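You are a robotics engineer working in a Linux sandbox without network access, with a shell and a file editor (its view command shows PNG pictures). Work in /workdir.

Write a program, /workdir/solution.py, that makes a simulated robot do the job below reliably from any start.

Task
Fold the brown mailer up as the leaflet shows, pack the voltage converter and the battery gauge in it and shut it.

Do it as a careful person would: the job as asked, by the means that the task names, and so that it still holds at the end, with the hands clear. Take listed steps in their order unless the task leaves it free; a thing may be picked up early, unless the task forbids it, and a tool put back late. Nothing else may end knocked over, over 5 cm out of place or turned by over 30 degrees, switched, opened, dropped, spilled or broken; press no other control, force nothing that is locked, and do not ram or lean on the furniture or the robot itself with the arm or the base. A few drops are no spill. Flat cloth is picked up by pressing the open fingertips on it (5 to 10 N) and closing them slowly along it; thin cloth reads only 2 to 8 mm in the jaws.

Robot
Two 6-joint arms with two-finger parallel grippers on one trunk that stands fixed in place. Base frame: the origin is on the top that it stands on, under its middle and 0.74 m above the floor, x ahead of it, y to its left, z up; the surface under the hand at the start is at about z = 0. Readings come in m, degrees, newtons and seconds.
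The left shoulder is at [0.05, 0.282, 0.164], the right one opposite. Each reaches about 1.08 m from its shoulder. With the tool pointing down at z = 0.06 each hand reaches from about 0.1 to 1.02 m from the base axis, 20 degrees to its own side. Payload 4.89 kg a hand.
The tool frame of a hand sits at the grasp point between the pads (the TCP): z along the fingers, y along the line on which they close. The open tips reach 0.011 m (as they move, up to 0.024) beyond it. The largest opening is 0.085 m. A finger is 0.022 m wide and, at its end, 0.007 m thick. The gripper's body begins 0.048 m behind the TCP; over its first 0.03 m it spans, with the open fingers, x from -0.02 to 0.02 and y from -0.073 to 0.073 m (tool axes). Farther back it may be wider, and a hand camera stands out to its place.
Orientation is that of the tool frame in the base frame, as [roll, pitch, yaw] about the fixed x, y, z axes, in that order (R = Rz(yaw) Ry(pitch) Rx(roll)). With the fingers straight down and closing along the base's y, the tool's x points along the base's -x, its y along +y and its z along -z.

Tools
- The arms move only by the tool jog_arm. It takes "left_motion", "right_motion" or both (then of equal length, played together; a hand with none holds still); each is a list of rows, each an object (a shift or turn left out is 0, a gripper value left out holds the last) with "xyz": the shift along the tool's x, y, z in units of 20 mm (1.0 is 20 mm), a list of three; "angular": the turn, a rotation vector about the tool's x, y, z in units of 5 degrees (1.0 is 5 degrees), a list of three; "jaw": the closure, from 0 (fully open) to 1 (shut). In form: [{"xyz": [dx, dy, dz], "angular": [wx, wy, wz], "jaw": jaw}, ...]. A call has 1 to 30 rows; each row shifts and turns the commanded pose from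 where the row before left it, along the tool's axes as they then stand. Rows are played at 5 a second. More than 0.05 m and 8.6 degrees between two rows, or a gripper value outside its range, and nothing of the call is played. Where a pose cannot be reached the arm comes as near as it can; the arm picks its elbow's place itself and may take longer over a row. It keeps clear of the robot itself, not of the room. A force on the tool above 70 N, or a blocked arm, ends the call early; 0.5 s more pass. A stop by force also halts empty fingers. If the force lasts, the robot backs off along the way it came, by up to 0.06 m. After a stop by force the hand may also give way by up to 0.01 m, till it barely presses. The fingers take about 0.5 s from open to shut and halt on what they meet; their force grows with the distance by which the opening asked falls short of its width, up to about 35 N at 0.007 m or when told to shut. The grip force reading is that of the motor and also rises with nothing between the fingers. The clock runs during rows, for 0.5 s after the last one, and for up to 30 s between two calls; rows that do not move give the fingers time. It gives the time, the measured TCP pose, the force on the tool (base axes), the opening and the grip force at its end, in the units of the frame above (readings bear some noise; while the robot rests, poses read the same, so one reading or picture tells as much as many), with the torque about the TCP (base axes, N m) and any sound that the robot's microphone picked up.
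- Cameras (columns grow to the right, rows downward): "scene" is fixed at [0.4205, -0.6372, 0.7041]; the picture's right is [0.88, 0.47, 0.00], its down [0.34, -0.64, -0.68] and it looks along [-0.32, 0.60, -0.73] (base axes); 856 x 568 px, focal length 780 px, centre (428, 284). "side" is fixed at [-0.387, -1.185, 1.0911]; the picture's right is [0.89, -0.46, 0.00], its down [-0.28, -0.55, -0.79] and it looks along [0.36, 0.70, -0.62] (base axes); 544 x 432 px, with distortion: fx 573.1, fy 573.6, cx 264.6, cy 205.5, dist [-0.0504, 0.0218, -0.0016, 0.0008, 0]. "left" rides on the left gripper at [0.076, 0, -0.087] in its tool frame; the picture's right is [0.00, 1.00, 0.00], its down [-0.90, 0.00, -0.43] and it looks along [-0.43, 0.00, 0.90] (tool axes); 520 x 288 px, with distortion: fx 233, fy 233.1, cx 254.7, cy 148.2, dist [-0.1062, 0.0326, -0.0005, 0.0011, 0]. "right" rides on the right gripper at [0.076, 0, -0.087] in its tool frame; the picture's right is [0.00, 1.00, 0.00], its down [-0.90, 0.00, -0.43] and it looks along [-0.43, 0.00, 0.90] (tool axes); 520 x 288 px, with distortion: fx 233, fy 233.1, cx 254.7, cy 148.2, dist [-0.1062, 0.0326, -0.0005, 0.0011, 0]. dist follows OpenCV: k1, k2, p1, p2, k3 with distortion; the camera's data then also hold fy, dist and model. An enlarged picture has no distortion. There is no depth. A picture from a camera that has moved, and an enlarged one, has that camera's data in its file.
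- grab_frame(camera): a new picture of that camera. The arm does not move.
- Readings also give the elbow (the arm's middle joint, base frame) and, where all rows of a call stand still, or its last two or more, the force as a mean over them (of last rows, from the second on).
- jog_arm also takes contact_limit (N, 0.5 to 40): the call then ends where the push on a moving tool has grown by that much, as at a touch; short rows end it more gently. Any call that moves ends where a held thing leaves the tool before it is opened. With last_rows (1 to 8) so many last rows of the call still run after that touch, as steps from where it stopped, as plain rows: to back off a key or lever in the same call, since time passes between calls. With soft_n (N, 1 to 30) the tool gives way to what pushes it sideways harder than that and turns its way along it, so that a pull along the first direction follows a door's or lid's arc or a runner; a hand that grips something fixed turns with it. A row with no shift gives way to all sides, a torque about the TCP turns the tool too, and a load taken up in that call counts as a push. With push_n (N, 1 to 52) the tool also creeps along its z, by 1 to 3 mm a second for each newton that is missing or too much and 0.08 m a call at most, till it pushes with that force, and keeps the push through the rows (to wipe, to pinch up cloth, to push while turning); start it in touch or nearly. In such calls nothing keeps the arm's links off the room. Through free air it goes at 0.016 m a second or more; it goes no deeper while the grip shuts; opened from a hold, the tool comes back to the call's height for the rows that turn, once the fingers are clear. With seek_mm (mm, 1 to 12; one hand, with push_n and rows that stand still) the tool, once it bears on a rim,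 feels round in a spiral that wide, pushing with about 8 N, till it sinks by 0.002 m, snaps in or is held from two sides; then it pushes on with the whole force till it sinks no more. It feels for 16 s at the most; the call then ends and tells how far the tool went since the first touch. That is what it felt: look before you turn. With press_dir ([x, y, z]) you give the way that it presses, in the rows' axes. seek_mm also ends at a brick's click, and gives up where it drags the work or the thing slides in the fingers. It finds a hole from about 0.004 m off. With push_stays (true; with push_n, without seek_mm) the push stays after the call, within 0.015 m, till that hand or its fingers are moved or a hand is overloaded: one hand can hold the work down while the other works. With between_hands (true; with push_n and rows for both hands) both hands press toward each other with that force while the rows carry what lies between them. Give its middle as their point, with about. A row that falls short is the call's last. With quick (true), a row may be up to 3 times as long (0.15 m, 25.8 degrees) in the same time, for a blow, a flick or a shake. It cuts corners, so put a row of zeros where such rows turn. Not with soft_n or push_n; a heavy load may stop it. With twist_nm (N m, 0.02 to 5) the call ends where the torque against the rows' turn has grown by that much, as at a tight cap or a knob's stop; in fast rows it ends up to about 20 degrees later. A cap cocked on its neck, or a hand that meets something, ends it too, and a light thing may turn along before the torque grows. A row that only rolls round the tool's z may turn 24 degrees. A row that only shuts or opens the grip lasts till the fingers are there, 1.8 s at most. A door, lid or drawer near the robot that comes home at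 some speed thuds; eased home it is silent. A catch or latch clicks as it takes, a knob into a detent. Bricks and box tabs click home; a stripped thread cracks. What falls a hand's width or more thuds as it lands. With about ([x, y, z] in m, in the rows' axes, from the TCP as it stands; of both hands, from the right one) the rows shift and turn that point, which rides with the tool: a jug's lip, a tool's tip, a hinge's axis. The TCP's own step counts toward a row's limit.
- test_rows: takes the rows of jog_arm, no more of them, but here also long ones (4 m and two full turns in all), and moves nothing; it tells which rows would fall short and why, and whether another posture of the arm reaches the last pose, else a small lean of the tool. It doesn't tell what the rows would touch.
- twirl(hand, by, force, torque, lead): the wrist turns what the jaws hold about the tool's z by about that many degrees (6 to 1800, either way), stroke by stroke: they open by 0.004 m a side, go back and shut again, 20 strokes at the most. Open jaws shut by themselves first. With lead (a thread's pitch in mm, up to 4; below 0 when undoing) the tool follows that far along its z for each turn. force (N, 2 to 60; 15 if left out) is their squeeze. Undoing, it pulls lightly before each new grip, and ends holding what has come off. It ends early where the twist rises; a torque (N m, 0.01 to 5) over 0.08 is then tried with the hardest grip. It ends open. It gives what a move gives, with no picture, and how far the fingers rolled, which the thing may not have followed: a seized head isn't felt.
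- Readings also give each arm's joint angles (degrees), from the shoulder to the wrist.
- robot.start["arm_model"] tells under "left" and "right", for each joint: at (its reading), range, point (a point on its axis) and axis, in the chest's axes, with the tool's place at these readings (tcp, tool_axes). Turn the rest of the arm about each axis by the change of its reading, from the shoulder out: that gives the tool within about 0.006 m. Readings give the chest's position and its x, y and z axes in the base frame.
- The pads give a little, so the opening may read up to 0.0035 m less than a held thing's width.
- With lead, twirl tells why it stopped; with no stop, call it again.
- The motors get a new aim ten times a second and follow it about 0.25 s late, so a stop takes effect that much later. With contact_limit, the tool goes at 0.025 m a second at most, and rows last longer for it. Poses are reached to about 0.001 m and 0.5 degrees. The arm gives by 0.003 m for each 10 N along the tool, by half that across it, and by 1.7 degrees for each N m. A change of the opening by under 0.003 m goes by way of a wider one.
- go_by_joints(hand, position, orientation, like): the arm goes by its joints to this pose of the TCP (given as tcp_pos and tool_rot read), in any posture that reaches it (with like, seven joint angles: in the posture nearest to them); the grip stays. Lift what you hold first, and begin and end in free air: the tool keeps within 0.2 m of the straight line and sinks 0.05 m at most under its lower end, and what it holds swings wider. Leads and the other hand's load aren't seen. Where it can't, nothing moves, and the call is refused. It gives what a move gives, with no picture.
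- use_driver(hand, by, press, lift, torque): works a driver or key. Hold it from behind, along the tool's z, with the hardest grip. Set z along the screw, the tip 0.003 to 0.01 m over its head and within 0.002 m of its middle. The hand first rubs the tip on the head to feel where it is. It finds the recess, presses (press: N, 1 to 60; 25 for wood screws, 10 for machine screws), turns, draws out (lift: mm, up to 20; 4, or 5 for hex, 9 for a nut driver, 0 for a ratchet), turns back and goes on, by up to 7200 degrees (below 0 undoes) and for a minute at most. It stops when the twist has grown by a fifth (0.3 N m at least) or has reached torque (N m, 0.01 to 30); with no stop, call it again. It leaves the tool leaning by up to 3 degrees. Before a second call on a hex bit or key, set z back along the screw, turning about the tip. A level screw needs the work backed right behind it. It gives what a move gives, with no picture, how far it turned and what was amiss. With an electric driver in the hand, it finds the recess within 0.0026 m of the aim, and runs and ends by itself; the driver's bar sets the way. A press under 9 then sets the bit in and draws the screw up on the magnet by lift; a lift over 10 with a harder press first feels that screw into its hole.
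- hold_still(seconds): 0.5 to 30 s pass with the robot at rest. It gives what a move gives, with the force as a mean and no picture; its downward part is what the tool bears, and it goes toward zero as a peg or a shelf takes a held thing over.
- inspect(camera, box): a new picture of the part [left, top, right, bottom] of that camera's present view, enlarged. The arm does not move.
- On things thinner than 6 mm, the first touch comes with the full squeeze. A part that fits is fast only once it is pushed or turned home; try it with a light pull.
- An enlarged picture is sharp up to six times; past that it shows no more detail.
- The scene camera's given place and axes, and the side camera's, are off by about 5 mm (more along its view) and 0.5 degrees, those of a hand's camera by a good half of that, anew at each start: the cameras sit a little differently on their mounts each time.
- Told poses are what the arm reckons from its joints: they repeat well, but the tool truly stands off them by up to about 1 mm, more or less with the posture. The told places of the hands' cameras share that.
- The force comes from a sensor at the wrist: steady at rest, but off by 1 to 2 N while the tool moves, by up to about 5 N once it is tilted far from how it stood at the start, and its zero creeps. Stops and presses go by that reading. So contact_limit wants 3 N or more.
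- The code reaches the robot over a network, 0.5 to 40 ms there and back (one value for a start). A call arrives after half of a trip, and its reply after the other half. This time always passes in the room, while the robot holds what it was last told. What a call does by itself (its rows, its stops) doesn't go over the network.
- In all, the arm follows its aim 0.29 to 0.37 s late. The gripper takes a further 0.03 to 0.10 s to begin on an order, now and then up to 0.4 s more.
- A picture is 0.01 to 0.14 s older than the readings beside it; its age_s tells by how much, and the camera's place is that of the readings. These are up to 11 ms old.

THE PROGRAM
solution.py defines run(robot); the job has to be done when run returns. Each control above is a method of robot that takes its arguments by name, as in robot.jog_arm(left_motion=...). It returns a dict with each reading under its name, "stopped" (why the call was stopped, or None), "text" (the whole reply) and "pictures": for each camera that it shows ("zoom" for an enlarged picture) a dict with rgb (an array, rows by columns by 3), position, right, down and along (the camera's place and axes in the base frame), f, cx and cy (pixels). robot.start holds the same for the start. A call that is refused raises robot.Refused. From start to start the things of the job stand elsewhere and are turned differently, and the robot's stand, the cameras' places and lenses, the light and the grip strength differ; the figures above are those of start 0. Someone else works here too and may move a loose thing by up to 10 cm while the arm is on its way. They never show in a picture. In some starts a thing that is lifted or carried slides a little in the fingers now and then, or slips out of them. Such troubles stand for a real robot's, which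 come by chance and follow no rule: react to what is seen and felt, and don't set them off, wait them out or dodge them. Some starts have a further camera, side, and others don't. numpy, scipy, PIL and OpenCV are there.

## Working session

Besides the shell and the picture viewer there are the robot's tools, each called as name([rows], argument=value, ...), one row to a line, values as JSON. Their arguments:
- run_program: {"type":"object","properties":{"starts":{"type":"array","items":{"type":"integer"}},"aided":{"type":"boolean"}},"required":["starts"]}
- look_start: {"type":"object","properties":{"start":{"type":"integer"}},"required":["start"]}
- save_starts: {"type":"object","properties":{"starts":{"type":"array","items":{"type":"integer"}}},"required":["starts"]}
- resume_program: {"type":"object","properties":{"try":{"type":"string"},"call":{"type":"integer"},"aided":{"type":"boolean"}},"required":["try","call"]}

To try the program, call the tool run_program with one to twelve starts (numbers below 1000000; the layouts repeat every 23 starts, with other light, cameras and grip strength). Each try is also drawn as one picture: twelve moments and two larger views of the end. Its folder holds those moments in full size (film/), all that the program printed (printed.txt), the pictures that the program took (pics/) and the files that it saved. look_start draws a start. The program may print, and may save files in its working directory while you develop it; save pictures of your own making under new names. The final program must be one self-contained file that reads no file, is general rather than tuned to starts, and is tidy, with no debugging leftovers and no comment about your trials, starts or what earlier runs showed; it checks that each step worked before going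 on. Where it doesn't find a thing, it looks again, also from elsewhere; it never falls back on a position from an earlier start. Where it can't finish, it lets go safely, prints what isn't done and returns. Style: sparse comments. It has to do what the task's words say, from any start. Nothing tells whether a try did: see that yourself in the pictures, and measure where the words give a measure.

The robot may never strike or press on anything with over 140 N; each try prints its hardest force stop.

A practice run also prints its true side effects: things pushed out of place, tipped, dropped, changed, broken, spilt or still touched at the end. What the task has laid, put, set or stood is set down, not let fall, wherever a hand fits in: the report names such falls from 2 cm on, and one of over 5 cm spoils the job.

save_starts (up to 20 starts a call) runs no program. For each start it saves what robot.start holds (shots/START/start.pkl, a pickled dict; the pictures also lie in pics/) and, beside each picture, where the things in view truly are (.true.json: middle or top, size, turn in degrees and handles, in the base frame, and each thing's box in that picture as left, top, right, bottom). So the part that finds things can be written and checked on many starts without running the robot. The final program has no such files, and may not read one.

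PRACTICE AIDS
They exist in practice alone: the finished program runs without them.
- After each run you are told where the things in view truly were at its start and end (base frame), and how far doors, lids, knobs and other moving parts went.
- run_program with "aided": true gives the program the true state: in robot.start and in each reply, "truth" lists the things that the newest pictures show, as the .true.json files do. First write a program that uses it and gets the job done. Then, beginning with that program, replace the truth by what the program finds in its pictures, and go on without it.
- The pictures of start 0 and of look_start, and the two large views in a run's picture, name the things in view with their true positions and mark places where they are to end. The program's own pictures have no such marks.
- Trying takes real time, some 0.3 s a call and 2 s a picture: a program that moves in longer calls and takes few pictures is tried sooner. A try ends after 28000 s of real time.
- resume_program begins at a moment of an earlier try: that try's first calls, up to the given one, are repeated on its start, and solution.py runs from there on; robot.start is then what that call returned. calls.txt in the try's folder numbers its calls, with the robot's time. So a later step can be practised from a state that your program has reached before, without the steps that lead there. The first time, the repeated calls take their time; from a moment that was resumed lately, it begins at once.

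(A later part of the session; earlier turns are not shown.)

run_program(starts=[5,0,20], aided=true)

```text
start 5: the program ran to its end; ended at 198 s after 74 calls; force stops 0; side effects: none; picture: runs/044_start5/film.png
truly, at the start (base frame, m): brown mailer middle [0.195, -0.178, 0.002], turned 114.0 degrees; voltage converter middle [0.213, 0.263, 0.012], turned -37.0 degrees; brown mailer inside top [0.191, -0.179, 0.003], turned 114.0 degrees; battery gauge middle [0.166, 0.088, 0.009], turned -56.0 degrees; brown mailer left inner wall middle [0.268, -0.345, 0.002], turned to -0.0 degrees (shut 90.0, open 0.0); brown mailer left front ear middle [0.311, -0.244, 0.002], turned to -0.0 degrees (shut 90.0, open 0.0); brown mailer left wall top middle [0.256, -0.316, 0.002], turned to -0.0 degrees (shut 90.0, open 0.0); brown mailer left outer wall middle [0.242, -0.286, 0.002], turned to -0.0 degrees (shut 90.0, open 0.0); blue parts tray middle [0.247, 0.237, 0.006], turned 71.0 degrees
truly, at the end (base frame, m): brown mailer middle [0.193, -0.178, 0.002], turned 116.0 degrees; voltage converter middle [0.213, 0.263, 0.012], turned -37.0 degrees; brown mailer inside top [0.19, -0.18, 0.003], turned 116.0 degrees; battery gauge middle [0.282, 0.339, 0.009], turned 135.0 degrees; brown mailer left inner wall middle [0.274, -0.342, 0.002], turned to -0.0 degrees (shut 90.0, open 0.0)
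truly, parts that move: brown mailer left inner wall turns from 90 (shut) to 0 (open) degrees: -0 at the start, -0 to -0 on the way, -0 at the end; brown mailer left front ear turns from 90 (shut) to 0 (open) degrees: -0 at the start, -0 to -0 on the way, 0 at the end; brown mailer left wall top turns from 90 (shut) to 0 (open) degrees: -0 at the start, -0 to -0 on the way, -0 at the end; brown mailer left outer wall turns from 90 (shut) to 0 (open) degrees: -0 at the start, -0 to 0.1 on the way, 0.1 at the end; brown mailer right inner wall turns from 90 (shut) to 0 (open) degrees: -0 at the start, -0 to -0 on the way, -0 at the end; brown mailer right front ear turns from 90 (shut) to 0 (open) degrees: -0 at the start, -0 to -0 on the way, -0 at the end; brown mailer front wall turns from 90 (shut) to 0 (open) degrees: 0 at the start, 0 to 5.6 on the way, 0 at the end; brown mailer right outer wall turns from 90 (shut) to 0 (open) degrees: -0 at the start, -0 to 0.1 on the way, 0 at the end
FAIL can't multiply sequence by non-int of type 'numpy.bool'

start 0: the program ran to its end; ended at 219 s after 79 calls; force stops 0; side effects: none; picture: runs/044_start0/film.png
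truly, at the start (base frame, m): brown mailer middle [0.148, 0.132, 0.002], turned -64.0 degrees; voltage converter middle [0.207, -0.283, 0.012], turned 102.0 degrees; brown mailer inside top [0.151, 0.133, 0.003], turned -64.0 degrees; battery gauge middle [0.107, -0.103, 0.009], turned 23.0 degrees; mailer leaflet middle [0.51, 0.003, 0.133], turned -88.0 degrees; brown mailer tuck flap middle [0.36, 0.235, 0.002], turned to -0.0 degrees (shut 90.0, open 0.0); brown mailer lid middle [0.292, 0.202, 0.002], turned to -0.0 degrees (shut 90.0, open 0.0); brown mailer right lid wing middle [0.335, 0.113, 0.002], turned to 0.0 degrees (shut 90.0, open 0.0); brown mailer left lid wing middle [0.249, 0.29, 0.002], turned to 0.0 degrees (shut 90.0, open 0.0); brown mailer back wall middle [0.221, 0.167, 0.002], turned to -0.0 degrees (shut 90.0, open 0.0); brown mailer right back ear middle [0.266, 0.07, 0.002], turned to 0.0 degrees (shut 90.0, open 0.0); brown mailer left back ear middle [0.172, 0.263, 0.002], turned to 0.0 degrees (shut 90.0, open 0.0); brown mailer right inner wall middle [0.228, -0.033, 0.002], turned to -0.0 degrees (shut 90.0, open 0.0)
truly, at the end (base frame, m): brown mailer middle [0.151, 0.134, 0.002], turned -66.0 degrees; voltage converter middle [0.207, -0.283, 0.012], turned 102.0 degrees; brown mailer inside top [0.155, 0.136, 0.003], turned -66.0 degrees; battery gauge middle [0.297, -0.342, 0.009], turned 45.0 degrees
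truly, parts that move: brown mailer tuck flap turns from 90 (shut) to 0 (open) degrees: -0 at the start, -0 to -0 on the way, -0 at the end; brown mailer lid turns from 90 (shut) to 0 (open) degrees: -0 at the start, -0 to -0 on the way, -0 at the end; brown mailer right lid wing turns from 90 (shut) to 0 (open) degrees: 0 at the start, 0 to 0 on the way, 0 at the end; brown mailer left lid wing turns from 90 (shut) to 0 (open) degrees: 0 at the start, 0 to 0 on the way, 0 at the end; brown mailer back wall turns from 90 (shut) to 0 (open) degrees: -0 at the start, -0 to 0.1 on the way, 0 at the end; brown mailer right back ear turns from 90 (shut) to 0 (open) degrees: 0 at the start, 0 to 0.1 on the way, 0.1 at the end; brown mailer left back ear turns from 90 (shut) to 0 (open) degrees: 0 at the start, 0 to 0 on the way, 0 at the end; brown mailer right inner wall turns from 90 (shut) to 0 (open) degrees: -0 at the start, -0 to -0 on the way, -0 at the end
FAIL can't multiply sequence by non-int of type 'numpy.bool'

start 20: the program ran to its end; ended at 167 s after 60 calls; force stops 0; side effects: none; picture: runs/044_start20/film.png
truly, at the start (base frame, m): brown mailer middle [0.177, -0.098, 0.002], turned 58.0 degrees; voltage converter middle [0.283, 0.222, 0.008], turned 172.0 degrees; brown mailer inside top [0.173, -0.096, 0.003], turned 58.0 degrees; battery gauge middle [0.188, 0.358, 0.009], turned -164.0 degrees; brass thumb nut middle [0.115, 0.962, 0.11], turned 90.0 degrees; motor end cover middle [0.115, 1.0, 0.092], turned 90.0 degrees; burnt brushplate middle [0.1, 0.81, 0.008], turned 102.0 degrees; brass thumb nut middle [0.115, 1.038, 0.11], turned 90.0 degrees; brown mailer right front ear middle [0.301, -0.049, 0.002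], turned to -0.0 degrees (shut 90.0, open 0.0); brown mailer right inner wall middle [0.273, 0.057, 0.002], turned to -0.0 degrees (shut 90.0, open 0.0)
truly, at the end (base frame, m): brown mailer middle [0.174, -0.094, 0.002], turned 60.0 degrees; voltage converter middle [0.283, 0.222, 0.008], turned 172.0 degrees; brown mailer inside top [0.171, -0.092, 0.003], turned 60.0 degrees; battery gauge middle [0.188, 0.358, 0.009], turned -164.0 degrees
truly, parts that move: brown mailer right front ear turns from 90 (shut) to 0 (open) degrees: -0 at the start, -0 to -0 on the way, -0 at the end; brown mailer right inner wall turns from 90 (shut) to 0 (open) degrees: -0 at the start, -0 to -0 on the way, -0 at the end; brown mailer right wall top turns from 90 (shut) to 0 (open) degrees: -0 at the start, -0 to -0 on the way, -0 at the end; brown mailer right back ear turns from 90 (shut) to 0 (open) degrees: 0 at the start, 0 to 0 on the way, 0 at the end; brown mailer right outer wall turns from 90 (shut) to 0 (open) degrees: -0 at the start, -0 to -0 on the way, 0 at the end; brown mailer right lid wing turns from 90 (shut) to 0 (open) degrees: 0 at the start, 0 to 0 on the way, -0 at the end; brown mailer front wall turns from 90 (shut) to 0 (open) degrees: 0 at the start, 0 to 131 on the way, 77.3 at the end; brown mailer back wall turns from 90 (shut) to 0 (open) degrees: -0 at the start, -0 to 0.1 on the way, 0 at the end
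FAIL can't multiply sequence by non-int of type 'numpy.bool'
```

```bash
cd /workdir && ls && cat e.py && wc -l src/*.py && ls runs | tail -8 && cat runs/044_start5/log.txt
```

```text
a.txt
b.txt
benches.pkl
crop.py
dbg.py
dev.py
dry.py
e.py
e0.py
fake.py
lay.py
lay2.py
layouts.pkl
mk.sh
mkbench.py
mont.py
mos.py
old
pics
runs
shots
solution.py
src
start0
t.py
t2.py
tr.py
tv.py
tw.py
v.png
v2.png
import sys, traceback
HELP = True
_run = run
def fs(folds, ref=None, tol=0):
    return ' '.join('%s=%.0f' % (short(k), v) for k, v in folds.items() if (abs(v - ref[k]) > tol if ref else abs(v) > 1.5))
class Dev(Job):
    n = 0
    def log(s, *a): print('[%d] t=%.0f' % (s.robot.n, s.rig.reading['time']), *a, flush=True)
    def truth(s): return s.robot.mailer() if s.robot.box else None
    def err(s, m):
        t = s.truth()
        return (*(t.local(m.centre)[:2] * 1000), wrap(m.yaw - t.yaw)) if t else (0, 0, 0)
    def dump(s, tag, views, prior, **more):
        t = s.truth(); s.n += 1
        pickle.dump(dict(tag=tag, views=[(v.name, {**v.picture, 'rgb': cv2.imencode('.png', v.rgb)[1]}, v.aims) for v in views], mounts={k: v.copy() for k, v in s.mounts.items()},
                         prior=prior and (*prior.centre[:2], prior.yaw, prior.folds), truth=t and (*t.centre[:2], t.yaw, t.folds), wood=s.bench and s.bench.wood, **more), open('d%02d_%s.pkl' % (s.n, tag), 'wb'))
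    def snap(s, hand):
        v = Job.snap(s, hand); v.aims = dict(s.rig.aim); s.recent = (getattr(s, 'recent', []) + [v])[-8:]; return v
    def survey(s):
        Job.survey(s); b = s.bench
        s.dump('survey', s.recent, s.mailer, bench=dict(wood=b.wood, depth=b.depth, leaflet=b.leaflet), tray=(b.tray.centre, b.tray.yaw, b.tray.length, b.tray.width), things=[(t.centre, t.yaw, t.length, t.width) for t in s.things])
        s.log('survey err %.1f %.1f %.1f' % s.err(s.mailer), 'agree %.2f' % agreement(s.recent, s.mailer), 'leaf', np.round(b.leaflet, 3), b.depth, 'things', [t.centre[:2].round(3).tolist() for t in s.things])
    def locate(s, scans=None, views=None):
        prior = s.mailer; views = views or s.look_round(prior.at(0, 0.02, 0.03), -prior.v)
        s.dump('locate', views, prior, scans=scans)
        try: Job.locate(s, scans, views)
        except Trouble as e:
            s.log('LOCATE FAILED')
            if not (HELP and s.truth()): raise
        t = s.truth(); m = s.mailer
        if not t: return s.log('  seen', m.centre[:2], '%.0f' % m.yaw, 'agree %.2f' % agreement(views, m), fs(m.folds, prior.folds, 2))
        e = s.err(m); bad = max(map(abs, e)) > 3
        s.log('  seen err %.1f %.1f %.1f' % e, 'BAD' * bad, 'moved %.0f %.0f %.0f' % s.err(prior), 'agree %.2f' % agreement(views, m), '| true', fs(t.folds, prior.folds, 3), '| est', fs(m.folds, t.folds, 4))
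        if HELP:
            if bad: s.mailer = m = m.moved(*t.centre[:2], m.yaw - e[2])
            s.mailer = m.folded({k: v for k, v in t.folds.items() if abs(v - m.folds[k]) > 6 and (isinstance(k, str) or k[0] not in WALL or k[1] in s.open_ends)})
    def confirm(s, hand):
        views = [s.snap(hand)]; s.dump('confirm', views, s.mailer); found = refine(views, s.mailer, windows=(8, 5, 3)); e = s.err(s.mailer)
        s.log('  confirm agree %.2f' % agreement(views, found), 'shift %.1f' % (1000 * np.linalg.norm(found.centre - s.mailer.centre)), 'true %.1f %.1f %.1f' % e)
        if max(map(abs, e)) > 5: raise Trouble('moved (truth)')
    def slide(s, place, hand, path):
        s.log('  slide', hand, place.centre[:2], place.yaw); Job.slide(s, place, hand, path)
    def arrange(s, f):
        t = time.process_time(); w, h, p = Job.arrange(s, f)
        s.log('  plan', h, w.end, 'room %.0f' % (1000 * w.choose(h, s.mailer, s.room(), s.bench, -1, .02)[0]), [[q is k for q in st.paths].index(True) for st, k in zip(w.steps, p)], 'cpu %.0f' % (time.process_time() - t)); return w, h, p
    def note_thing(s, thing, seen):
        s.dump('thing', s.recent[-1:], s.mailer, thing=(thing.centre, thing.yaw, thing.length, thing.width), true=[t for t in s.robot.truth if t['name'] in ('voltage converter', 'battery gauge')])
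        T = [t for t in s.robot.truth if t['name'] in ('voltage converter', 'battery gauge')]
        f = lambda b: b and T and min(((np.linalg.norm(b.centre[:2] - t['centre'][:2]).round(4), ((b.centre[:2] - t['centre'][:2]) * 1000).round(1).tolist(), round(wrap(b.yaw - t['yaw'], 180)), round(b.length * 1000), round(b.width * 1000)) for t in T))[1:]
        s.log('  thing', f(thing), 'close', f(seen))
    def do(s, name, step, done, scans):
        def logged():
            s.log(name); step()
        Job.do(s, name, logged, done, scans)
def run(robot):
    out = sys.stdout; sys.stdout = open('log.txt', 'w')
    robot = Spy(robot); job = Dev(robot)
    try:
        job.survey()
        for step in job.steps(): job.do(*step)
        msg = 'DONE'
    except Exception as e:
        traceback.print_exc(file=sys.stdout, limit=-4); msg = 'FAIL %s' % e
    t = job.truth(); job.log(msg, t and fs(t.folds)); sys.stdout = out; print(msg)
  270 src/10_geometry.py
  136 src/20_rig.py
  229 src/30_vision.py
  120 src/35_room.py
  194 src/40_strokes.py
  209 src/45_plan.py
  426 src/50_job.py
   63 src/dev.py
 1647 total
043_start21
043_start3
043_start5
043_start6
043_start8
044_start0
044_start20
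044_start5
[27] t=64 survey err -0.0 -1.1 -0.4 agree 0.28 leaf [ -0.078  -0.092 178.   ] [-0.298  0.402] things [[0.212, 0.266], [0.164, 0.086]]
[27] t=64 clearing the work place
[30] t=75   thing ([-1.8, -2.2], 0, 57, 35) close ([-2.6, 0.9], 0, 59, 35)
[42] t=102 folding the front wall
[42] t=102   plan left 1 room 20 [4, 52] cpu 0
[44] t=107   confirm agree 0.32 shift 0.5 true -0.0 -1.1 -0.4
Traceback (most recent call last):
  File "solution.py", line 1707, in run
    for step in job.steps(): job.do(*step)
                             ~~~~~~^^^^^^^
  File "solution.py", line 1701, in do
    Job.do(s, name, logged, done, scans)
    ~~~~~~^^^^^^^^^^^^^^^^^^^^^^^^^^^^^^
  File "solution.py", line 1571, in do
    self.locate(scans)
    ~~~~~~~~~~~^^^^^^^
  File "solution.py", line 1680, in locate
    s.log('  seen err %.1f %.1f %.1f' % e, 'BAD' * bad, 'moved %.0f %.0f %.0f' % s.err(prior), 'agree %.2f' % agreement(views, m), '| true', fs(t.folds, prior.folds, 3), '| est', fs(m.folds, t.folds, 4))
                                           ~~~~~~^~~~~
TypeError: can't multiply sequence by non-int of type 'numpy.bool'
[74] t=198 FAIL can't multiply sequence by non-int of type 'numpy.bool' 
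```

```bash
cd /workdir && cat src/10_geometry.py src/20_rig.py
```

```text
"""Folds the roll-end mailer, packs the converter and the gauge in it and shuts it."""
import itertools
import re

import cv2
import numpy as np
from scipy import ndimage
from scipy.optimize import least_squares
from scipy.spatial.distance import cdist
from scipy.spatial.transform import Rotation

SIDE = {'left': 1, 'right': -1}
OTHER = {'left': 'right', 'right': 'left'}


class Trouble(Exception):
    pass


def vec(*values):
    return np.array(values, float)


X, Y, Z = np.eye(3)


def unit(v):
    return v / np.linalg.norm(v)


def turn(axis, degrees):
    return cv2.Rodrigues(unit(axis) * np.radians(degrees))[0]


def cos(degrees):
    return np.cos(np.radians(degrees))


def sin(degrees):
    return np.sin(np.radians(degrees))


def wrap(degrees, period=360):
    return (degrees + period / 2) % period - period / 2


def rotvec(R):
    return Rotation.from_matrix(R).as_rotvec()


def upright(x, lean=0, toward=X):
    """Tool axes: fingers down, camera toward x, then the wrist leaned toward a direction."""
    x = unit(vec(x[0], x[1], 0))
    return turn(np.cross(Z, toward), lean) @ np.column_stack([x, np.cross(x, Z), -Z])


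def reach_of(jaw):
    """How far the fingertips stand beyond the TCP."""
    return 0.011 + 0.0132 * (1 - (1 - jaw) ** 2)


def jaw_for(opening):
    return float(np.clip(1 - opening / 0.085, 0, 1))


def pose_at(point, R, local, jaw=1.0):
    """The pose (position, axes, jaw) that brings a point of the tool to a place."""
    return point - R @ local, R, jaw


def between(a, b, step=0.04, swing=8.0, extra_roll=0):
    """Poses that lead from a to b; the roll about the tool's z may go the long way round."""
    axis = np.cross(a[1][:, 2], b[1][:, 2])
    tilt = np.degrees(np.arctan2(np.linalg.norm(axis), a[1][:, 2] @ b[1][:, 2]))
    axis = axis if tilt > 1e-6 else Z
    rest = (turn(axis, tilt) @ a[1]).T @ b[1]
    roll = np.degrees(np.arctan2(rest[1, 0], rest[0, 0]))
    roll -= np.sign(roll) * extra_roll
    n = int(max(1, np.ceil(np.linalg.norm(b[0] - a[0]) / step), np.ceil(np.hypot(tilt, roll) / swing)))
    return [(a[0] + (b[0] - a[0]) * t, turn(axis, tilt * t) @ a[1] @ turn(Z, roll * t), a[2] + (b[2] - a[2]) * t)
            for t in np.arange(1, n + 1) / n]


def through(poses, **limits):
    return [p for a, b in zip(poses, poses[1:]) for p in between(a, b, **limits)]


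def shifted(pose, shift):
    return pose[0] + shift, pose[1], pose[2]


# ---- the robot as balls (x, y, z, radius)

def chain(a, b, radius, n):
    points = a[..., None, :] + (b - a)[..., None, :] * np.linspace(0, 1, n)[:, None]
    return np.concatenate([points, np.full((*points.shape[:-1], 1), radius)], -1)


POST = np.vstack([chain(vec(0, 0, 0.008), vec(0, 0, 0.035), 0.046, 3), chain(vec(-0.06, 0, 0.09), vec(0.035, 0, 0.09), 0.034, 5),
                  chain(vec(0, 0, 0.1), vec(-0.12, 0, 0.8), 0.023, 28)])
ARM_FEET = np.vstack([chain(vec(0.06, y, 0), vec(0.06, y, 0.2), radius, n)[:k] for y in (0.42, -0.42) for radius, n, k in ((0.088, 2, 1), (0.068, 6, 6))])
NOTHING = np.zeros((0, 4))
PADS = 6  # so many of a hand's first balls are its pads
ELBOW_ROOM = 0.27, 0.68  # how far the arms may swing out behind and beside the stand
AMPLE = 0.03


def hand_shape(jaw):
    w, tip = 0.0425 * (1 - jaw), reach_of(jaw)
    finger = [(0.005, w + 0.003, tip - 0.007, 0.006), (-0.005, w + 0.003, tip - 0.007, 0.006), (0, w + 0.004, tip - 0.019, 0.011),
              (0, w + 0.008, tip - 0.034, 0.013), (0, 0.016 + 0.85 * w, tip - 0.05, 0.015), (0, 0.03 + 0.6 * w, -0.042, 0.017),
              (0, 0.045 + 0.24 * w, -0.062, 0.019), (0, 0.02, -0.068, 0.022), (0, 0.025, -0.09, 0.022)]
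    balls = [(x, s * y, z, r) for x, y, z, r in finger for s in (1, -1)]
    balls += [(-0.038, 0, -0.096, 0.02), (-0.038, 0, -0.112, 0.02), (0.082, 0, -0.098, 0.026), (0.05, 0, -0.115, 0.014)]
    return balls + [(0, 0, z, 0.04) for z in (-0.125, -0.15, -0.18, -0.21, -0.242, -0.265)]


HAND_SHAPES = np.array([hand_shape(jaw) for jaw in np.linspace(0, 1, 101)])


def hand_balls(path, shape=None):
    p, R, jaw = map(np.array, zip(*path))
    balls = HAND_SHAPES[np.rint(jaw * 100).astype(int)] if shape is None else np.tile(shape, (len(p), 1, 1))
    balls[..., :3] = p[:, None] + balls[..., :3] @ R.transpose(0, 2, 1)
    return balls


def arm_balls(hand, path):
    """For each pose the balls of the arm's upper and lower part; and how far the path stays from the arm's limits."""
    p, R, _ = map(np.array, zip(*path))
    s = SIDE[hand]
    shoulder, wrist = np.tile(vec(0.06, 0.42 * s, 0.164), (len(p), 1)), p - 0.242 * R[..., 2]
    dx, dy, _ = (wrist - shoulder).T
    out = np.hypot(dx, dy)
    pan = np.arctan2(dy, dx) + s * np.arcsin(0.134 / np.maximum(out, 0.135))
    ahead, inward = np.stack([np.cos(pan), np.sin(pan), 0 * pan], 1), s * np.stack([np.sin(pan), -np.cos(pan), 0 * pan], 1)
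    link = s * np.cross(inward, R[..., 2])
    bent = np.linalg.norm(link, axis=1)
    link /= bent[:, None] + 1e-9
    bend = wrist - 0.1 * link
    x, z = ((bend - shoulder) * ahead).sum(1), (bend - shoulder)[:, 2]
    span = np.hypot(x, z)
    last = np.unwrap(np.arctan2(-s * (R[..., 1] * link).sum(1), -(R[..., 0] * link).sum(1)))
    lift = np.arctan2(x, z) - np.arccos(np.clip((span ** 2 + 0.425 ** 2 - 0.392 ** 2) / (2 * 0.425 * span), -1, 1))
    elbow = shoulder + 0.425 * (np.sin(lift)[:, None] * ahead + np.cos(lift)[:, None] * Z)
    upper = [chain(shoulder - 0.08 * Z, shoulder + 0.02 * Z, 0.065, 3), chain(shoulder + 0.06 * inward, shoulder + 0.158 * inward, 0.06, 3),
             chain(shoulder + 0.138 * inward, elbow + 0.138 * inward, 0.052, 9), chain(elbow + 0.15 * inward, elbow + 0.02 * inward, 0.057, 4)]
    lower = [chain(elbow + 0.007 * inward, bend - 0.127 * inward, 0.041, 10), chain(bend - 0.147 * inward, bend, 0.042, 5),
             chain(bend - 0.02 * link, wrist, 0.042, 4)]
    slack = np.min([out - 0.17, bent - 0.4, span - 0.17, 0.795 - span, 0.15 * (np.radians(171) - abs(last))])
    return np.hstack(upper), np.hstack(lower), slack


def all_balls(hand, path):
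    return np.hstack([hand_balls(path), *arm_balls(hand, path)[:2]]).reshape(-1, 4)


def gap(a, b):
    """The least distance between two sets of balls, up to AMPLE."""
    a = a.reshape(-1, 4)
    for _ in range(3):
        if not len(b):
            return AMPLE
        low, high = (b[:, :3] - b[:, 3:]).min(0) - AMPLE, (b[:, :3] + b[:, 3:]).max(0) + AMPLE
        a, b = b, a[np.all((a[:, :3] + a[:, 3:] > low) & (a[:, :3] - a[:, 3:] < high), 1)]
    return (cdist(a[:, :3], b[:, :3]) - a[:, 3:] - b[:, 3]).min(initial=AMPLE)


def clearance(hand, path, hard, bodies=NOTHING, load=None, enough=-1.0):
    """The least room along a path; bodies are the other arm's, load is what the hand holds."""
    upper, lower, least = arm_balls(hand, path)
    if least < enough:
        return least
    own = hand_balls(path)
    apart = np.linalg.norm(own[:, PADS:, None, :3] - upper[:, None, :, :3], axis=3) - own[:, PADS:, None, 3] - upper[:, None, :, 3]
    x, y, z, radius = np.hstack([own[:, PADS:], lower, upper]).T
    least = min(least, apart.min(), (z - radius).min() + 0.01, (x - radius).min() + ELBOW_ROOM[0], ELBOW_ROOM[1] - (abs(y) + radius).max())
    if load is not None:
        own = np.hstack([own, hand_balls(path, load)])
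    for part, (others, allowance) in itertools.product((own, lower, upper), ((POST, 0), (hard, 0), (bodies, 0.005))):
        if least >= enough:
            least = min(least, gap(part, others) - allowance)
    return least


def sampled(path, count=12):
    return path[::max(1, len(path) // count)] + path[-1:]


# ---- the mailer: u along its length, v toward the lid, from the middle of its floor

CARD = 0.003
HINGE_V, HINGE_U, EAR_U = 0.0515, 0.088, 0.085


def mirrored(half):
    return half + [(-u, v) for u, v in half[::-1]]


def make_panels():
    """name: (parent, distance of the hinge from the middle, outward direction, outline in the flat blank)."""
    notch = [(0.011 * cos(a), -0.111 + 0.011 * sin(a)) for a in (0, 30, 60)]
    corner = [(0.0524 + 0.02 * cos(a), 0.243 + 0.02 * sin(a)) for a in (0, 30, 60, 90)]
    panels = {'floor': (None, 0, X, mirrored([(0.088, -0.0515), (0.088, 0.0515)])),
              'front': ('floor', HINGE_V, -Y, mirrored(notch[::-1] + [(0.085, -0.111), (0.085, -0.0515)])),
              'back': ('floor', HINGE_V, Y, mirrored([(0.085, 0.0515), (0.085, 0.11)])),
              'lid': ('back', 0.11, Y, mirrored([(0.0778, 0.11), (0.0778, 0.21)])),
              'flap': ('lid', 0.21, Y, mirrored([(0.0724, 0.21)] + corner))}
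    ear = [(0.085, 0.0545), (0.1327, 0.0545), (0.1327, 0.0935), (0.1074, 0.107), (0.085, 0.109)]
    wing = [(0.0778, 0.113), (0.0837, 0.114), (0.096, 0.12), (0.1117, 0.1335), (0.1268, 0.154), (0.1268, 0.1864), (0.0778, 0.204)]
    inner = [(0.154, 0.0486), (0.2117, 0.0455), (0.2117, 0.009), (0.2144, 0.009)]
    for s in (1, -1):
        ends = {'outer': ('floor', HINGE_U, [(0.088, -0.0529), (0.147, -0.0529), (0.147, 0.0529), (0.088, 0.0529)]),
                'top': (('outer', s), 0.147, [(0.147, -0.0529), (0.154, -0.0486), (0.154, 0.0486), (0.147, 0.0529)]),
                'inner': (('top', s), 0.154, [(u, -v) for u, v in inner] + inner[::-1]),
                'front ear': ('front', EAR_U, [(u, -v) for u, v in ear[::-1]]),
                'back ear': ('back', EAR_U, ear), 'wing': ('lid', 0.077, wing)}
        for name, (parent, hinge, outline) in ends.items():
            panels[name, s] = (parent, hinge, s * X, [(s * u, v) for u, v in outline[::s]])
    return {name: (*rest, np.array([(u, v, CARD / 2) for u, v in outline])) for name, (*rest, outline) in panels.items()}


PANELS = make_panels()


def spread(outline, step):
    """Points on and within an outline."""
    rim = [a + (b - a) * t for a, b in zip(outline, np.roll(outline, -1, 0))
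           for t in np.arange(0, 1, step / max(step, np.linalg.norm(b - a)))]
    low, high = outline.min(0), outline.max(0)
    grid = [vec(u, v, low[2]) for u in np.arange(low[0] + step, high[0], step) for v in np.arange(low[1] + step, high[1], step)]
    return np.array(rim + [p for p in grid if cv2.pointPolygonTest(outline[:, :2].astype('f4'), (p[0], p[1]), False) > 0])


PANEL_POINTS = {name: spread(panel[3], 0.012) for name, panel in PANELS.items()}


class Mailer:
    """Where the mailer lies and how far each crease is folded (degrees)."""

    def __init__(self, x, y, yaw, folds=None):
        self.centre, self.yaw, self.R = vec(x, y, 0), yaw, turn(Z, yaw)
        self.folds = {**dict.fromkeys(PANELS, 0), **(folds or {})}
        self.u, self.v = self.R[:, 0], self.R[:, 1]

    def at(self, u, v, z):
        return self.centre + self.R @ vec(u, v, z)

    def local(self, point):
        return (point - self.centre) @ self.R

    def moved(self, x, y, yaw):
        return Mailer(x, y, yaw, self.folds)

    def folded(self, folds):
        return Mailer(*self.centre[:2], self.yaw, {**self.folds, **folds})

    def frames(self):
        """For each panel, the turn and shift that take it from the flat blank to its place."""
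        frames = {None: (self.R, self.centre)}
        for name, (parent, hinge, out, _) in PANELS.items():
            R, t = frames[parent]
            fold, pivot = turn(np.cross(out, Z), self.folds[name]), hinge * out + CARD / 2 * Z
            frames[name] = R @ fold, t + R @ (pivot - fold @ pivot)
        return frames

    def balls(self, without=()):
        frames = self.frames()
        points = np.vstack([p @ frames[n][0].T + frames[n][1] for n, p in PANEL_POINTS.items() if n not in without])
        return np.column_stack([points, np.full(len(points), CARD / 2)])


# ---- the arms

def around_shoulder(hand, path, bulge):
    """Bends a straight path into an arc about the arm's first axis."""
    axis = vec(0.06, 0.42 * SIDE[hand], 0)
    t = np.linspace(0, 1, len(path))
    (x0, y0, _), (x1, y1, _) = path[0][0] - axis, path[-1][0] - axis
    radius = np.interp(t, (0, 1), np.hypot((x0, x1), (y0, y1))) + bulge * np.sin(np.pi * t)
    angle = np.interp(t, (0, 1), np.arctan2((y0, y1), (x0, x1)))
    return [(axis + vec(r * np.cos(a), r * np.sin(a), p[2]), R, jaw) for r, a, (p, R, jaw) in zip(radius, angle, path)]


class Rig:
    """Keeps the commanded poses and turns paths of poses into rows."""

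    def __init__(self, robot):
        self.robot, self.reading, self.clicks = robot, robot.start, 0
        self.aim = {h: (*self.measured(h), jaw_for(robot.start[h + '_opening'])) for h in SIDE}

    def measured(self, hand):
        return vec(*self.reading[hand + '_tcp_pos']), Rotation.from_euler('xyz', self.reading[hand + '_tool_rot'], True).as_matrix()

    def force(self, hand):
        return vec(*self.reading[hand + '_force'])

    def opening(self, hand):
        return self.reading[hand + '_opening']

    def rows(self, hand, path):
        rows, (p, R, _) = [], self.aim[hand]
        for q, S, jaw in path:
            rows.append({'xyz': (R.T @ (q - p) / 0.02).tolist(), 'angular': (np.degrees(rotvec(R.T @ S)) / 5).tolist(),
                         'jaw': float(np.clip(jaw, 0, 1))})
            p, R = q, S
        return rows

    def play(self, paths, carrying=False, **options):
        """Plays a path for one hand or both; False if that was stopped on the way."""
        count = max(map(len, paths.values()))
        paths = {h: list(path) + [path[-1]] * (count - len(path)) for h, path in paths.items()}
        first = 0
        while first < count:
            part = {h: path[first:first + 30] for h, path in paths.items()}
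            self.reading = self.robot.jog_arm(**{h + '_motion': self.rows(h, path) for h, path in part.items()}, **options)
            self.aim.update({h: path[-1] for h, path in part.items()})
            self.clicks += 'click' in self.reading['text']
            stop = self.reading['stopped']
            if not stop:
                first += 30
                continue
            row = re.search(r'row (\d+)', stop)
            done = min(count - 1, first + (int(row[1]) - 1 if row else 0))
            self.aim = {h: (*self.measured(h), paths[h][done][2] if h in paths else self.aim[h][2]) for h in SIDE}
            if carrying or 'left the tool' not in stop:
                return False
            # Card that was only brushed by both pads counts as let go, too.
            first = done + 1
            rest = {h: through([self.aim[h], path[min(first, count - 1)]], step=0.01) + path[first + 1:] for h, path in paths.items()}
            return self.play(rest, **options)
        return True

    def go(self, hand, *poses, step=0.04, swing=8.0, **options):
        return self.play({hand: through([self.aim[hand], *poses], step=step, swing=swing)}, **options)

    def move(self, hand, *poses, **options):
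        if not self.go(hand, *poses, **options):
            raise Trouble(f"the {hand} hand was stopped: {self.reading['stopped']}")

    def grip(self, hand, jaw, rows=2):
        self.play({hand: [(*self.aim[hand][:2], jaw)] * rows})

    def touch(self, hand, shift, force=4.0, step=0.002):
        """Moves till the tool meets something; True if it did."""
        return not self.go(hand, shifted(self.aim[hand], shift), step=step, contact_limit=force)

    def press(self, hand, force):
        """Bears down with this force till the hand is next moved."""
        pose = self.aim[hand]
        self.play({hand: [pose] * 6}, push_n=force, push_stays=True, press_dir=(pose[1].T @ -Z).tolist())
        self.resync(hand)

    def wait(self, seconds):
        self.reading = self.robot.hold_still(seconds=seconds)

    def bodies(self, hand):
        return all_balls(hand, [self.aim[hand]])

    def route(self, hand, goal, hard, load=None, tries=1500):
        """A path to the goal that keeps clear of everything, or None."""
        ends, bodies = (self.aim[hand], goal), self.bodies(OTHER[hand])

        def free(path, need):
            return clearance(hand, path[:1] + through(path, step=0.012, swing=4), hard, bodies, load, need) >= need

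        def raised(pose, height, along_tool):
            return shifted(pose, max(0, height - pose[0][2]) * (pose[1][:, 2] / min(-0.7, pose[1][2, 2]) if along_tool else Z))

        rooms = [clearance(hand, [pose], hard, bodies, load) - 0.002 for pose in ends]
        for margin, height in itertools.product((0.02, 0.01), (0, 0.06, 0.11, 0.16, 0.22, 0.3)):
            exits = [[p for p in (raised(pose, height, False), raised(pose, height, True)) if free([pose, p], min(margin, room))][:1]
                     for pose, room in zip(ends, rooms)]
            for a, b, bulge, extra in itertools.product(*exits, (None, 0, -0.05, 0.08), (0, 360)):
                middle = [a] + between(a, b, 0.03, 7, extra)
                middle = middle if bulge is None else around_shoulder(hand, middle, bulge)
                if free(middle, margin):
                    return through([ends[0]] + middle + [goal])
        # Else two trees of random steps grow from the ends till they meet.
        trees, chance = [[[pose]] for pose in ends], np.random.default_rng(0)
        for n in range(tries):
            branch = trees[n % 2][chance.integers(len(trees[n % 2]))]
            p, R, jaw = branch[-1]
            size = chance.uniform(0.2, 1)
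            pose = p + size * chance.normal((0, 0, 0.04), 0.07), turn(Z, size * chance.normal(0, 35)) @ turn(chance.normal(size=3), 14 * size) @ R, jaw
            if pose[1][2, 2] < -0.7 and pose[0][2] > min(p[2], 0.1) and free([branch[-1], pose], 0.01 if len(branch) > 1 else min(0.01, rooms[n % 2])):
                trees[n % 2].append(branch + [pose])
                for other in sorted(trees[1 - n % 2], key=lambda b: np.linalg.norm(b[-1][0] - pose[0]) + 0.1 * np.linalg.norm(b[-1][1] - pose[1]))[:3]:
                    if free([pose, other[-1]], 0.01):
                        return through((branch + [pose] + other[::-1])[::1 - 2 * (n % 2)])
        return None

    def travel(self, hand, goal, hard, load=None):
        path = self.route(hand, goal, hard, load)
        if path is None:
            raise Trouble(f'the {hand} hand finds no free way')
        if not self.play({hand: path + [goal]}, carrying=load is not None):
            raise Trouble(f"the {hand} hand was stopped on its way: {self.reading['stopped']}")
        self.resync(hand)
        if np.linalg.norm(self.aim[hand][0] - goal[0]) > 0.0015:
            self.move(hand, goal)
            self.resync(hand)

    def resync(self, hand):
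        """In free air the hand stands where it is aimed."""
        self.aim[hand] = (*self.measured(hand), self.aim[hand][2])
```

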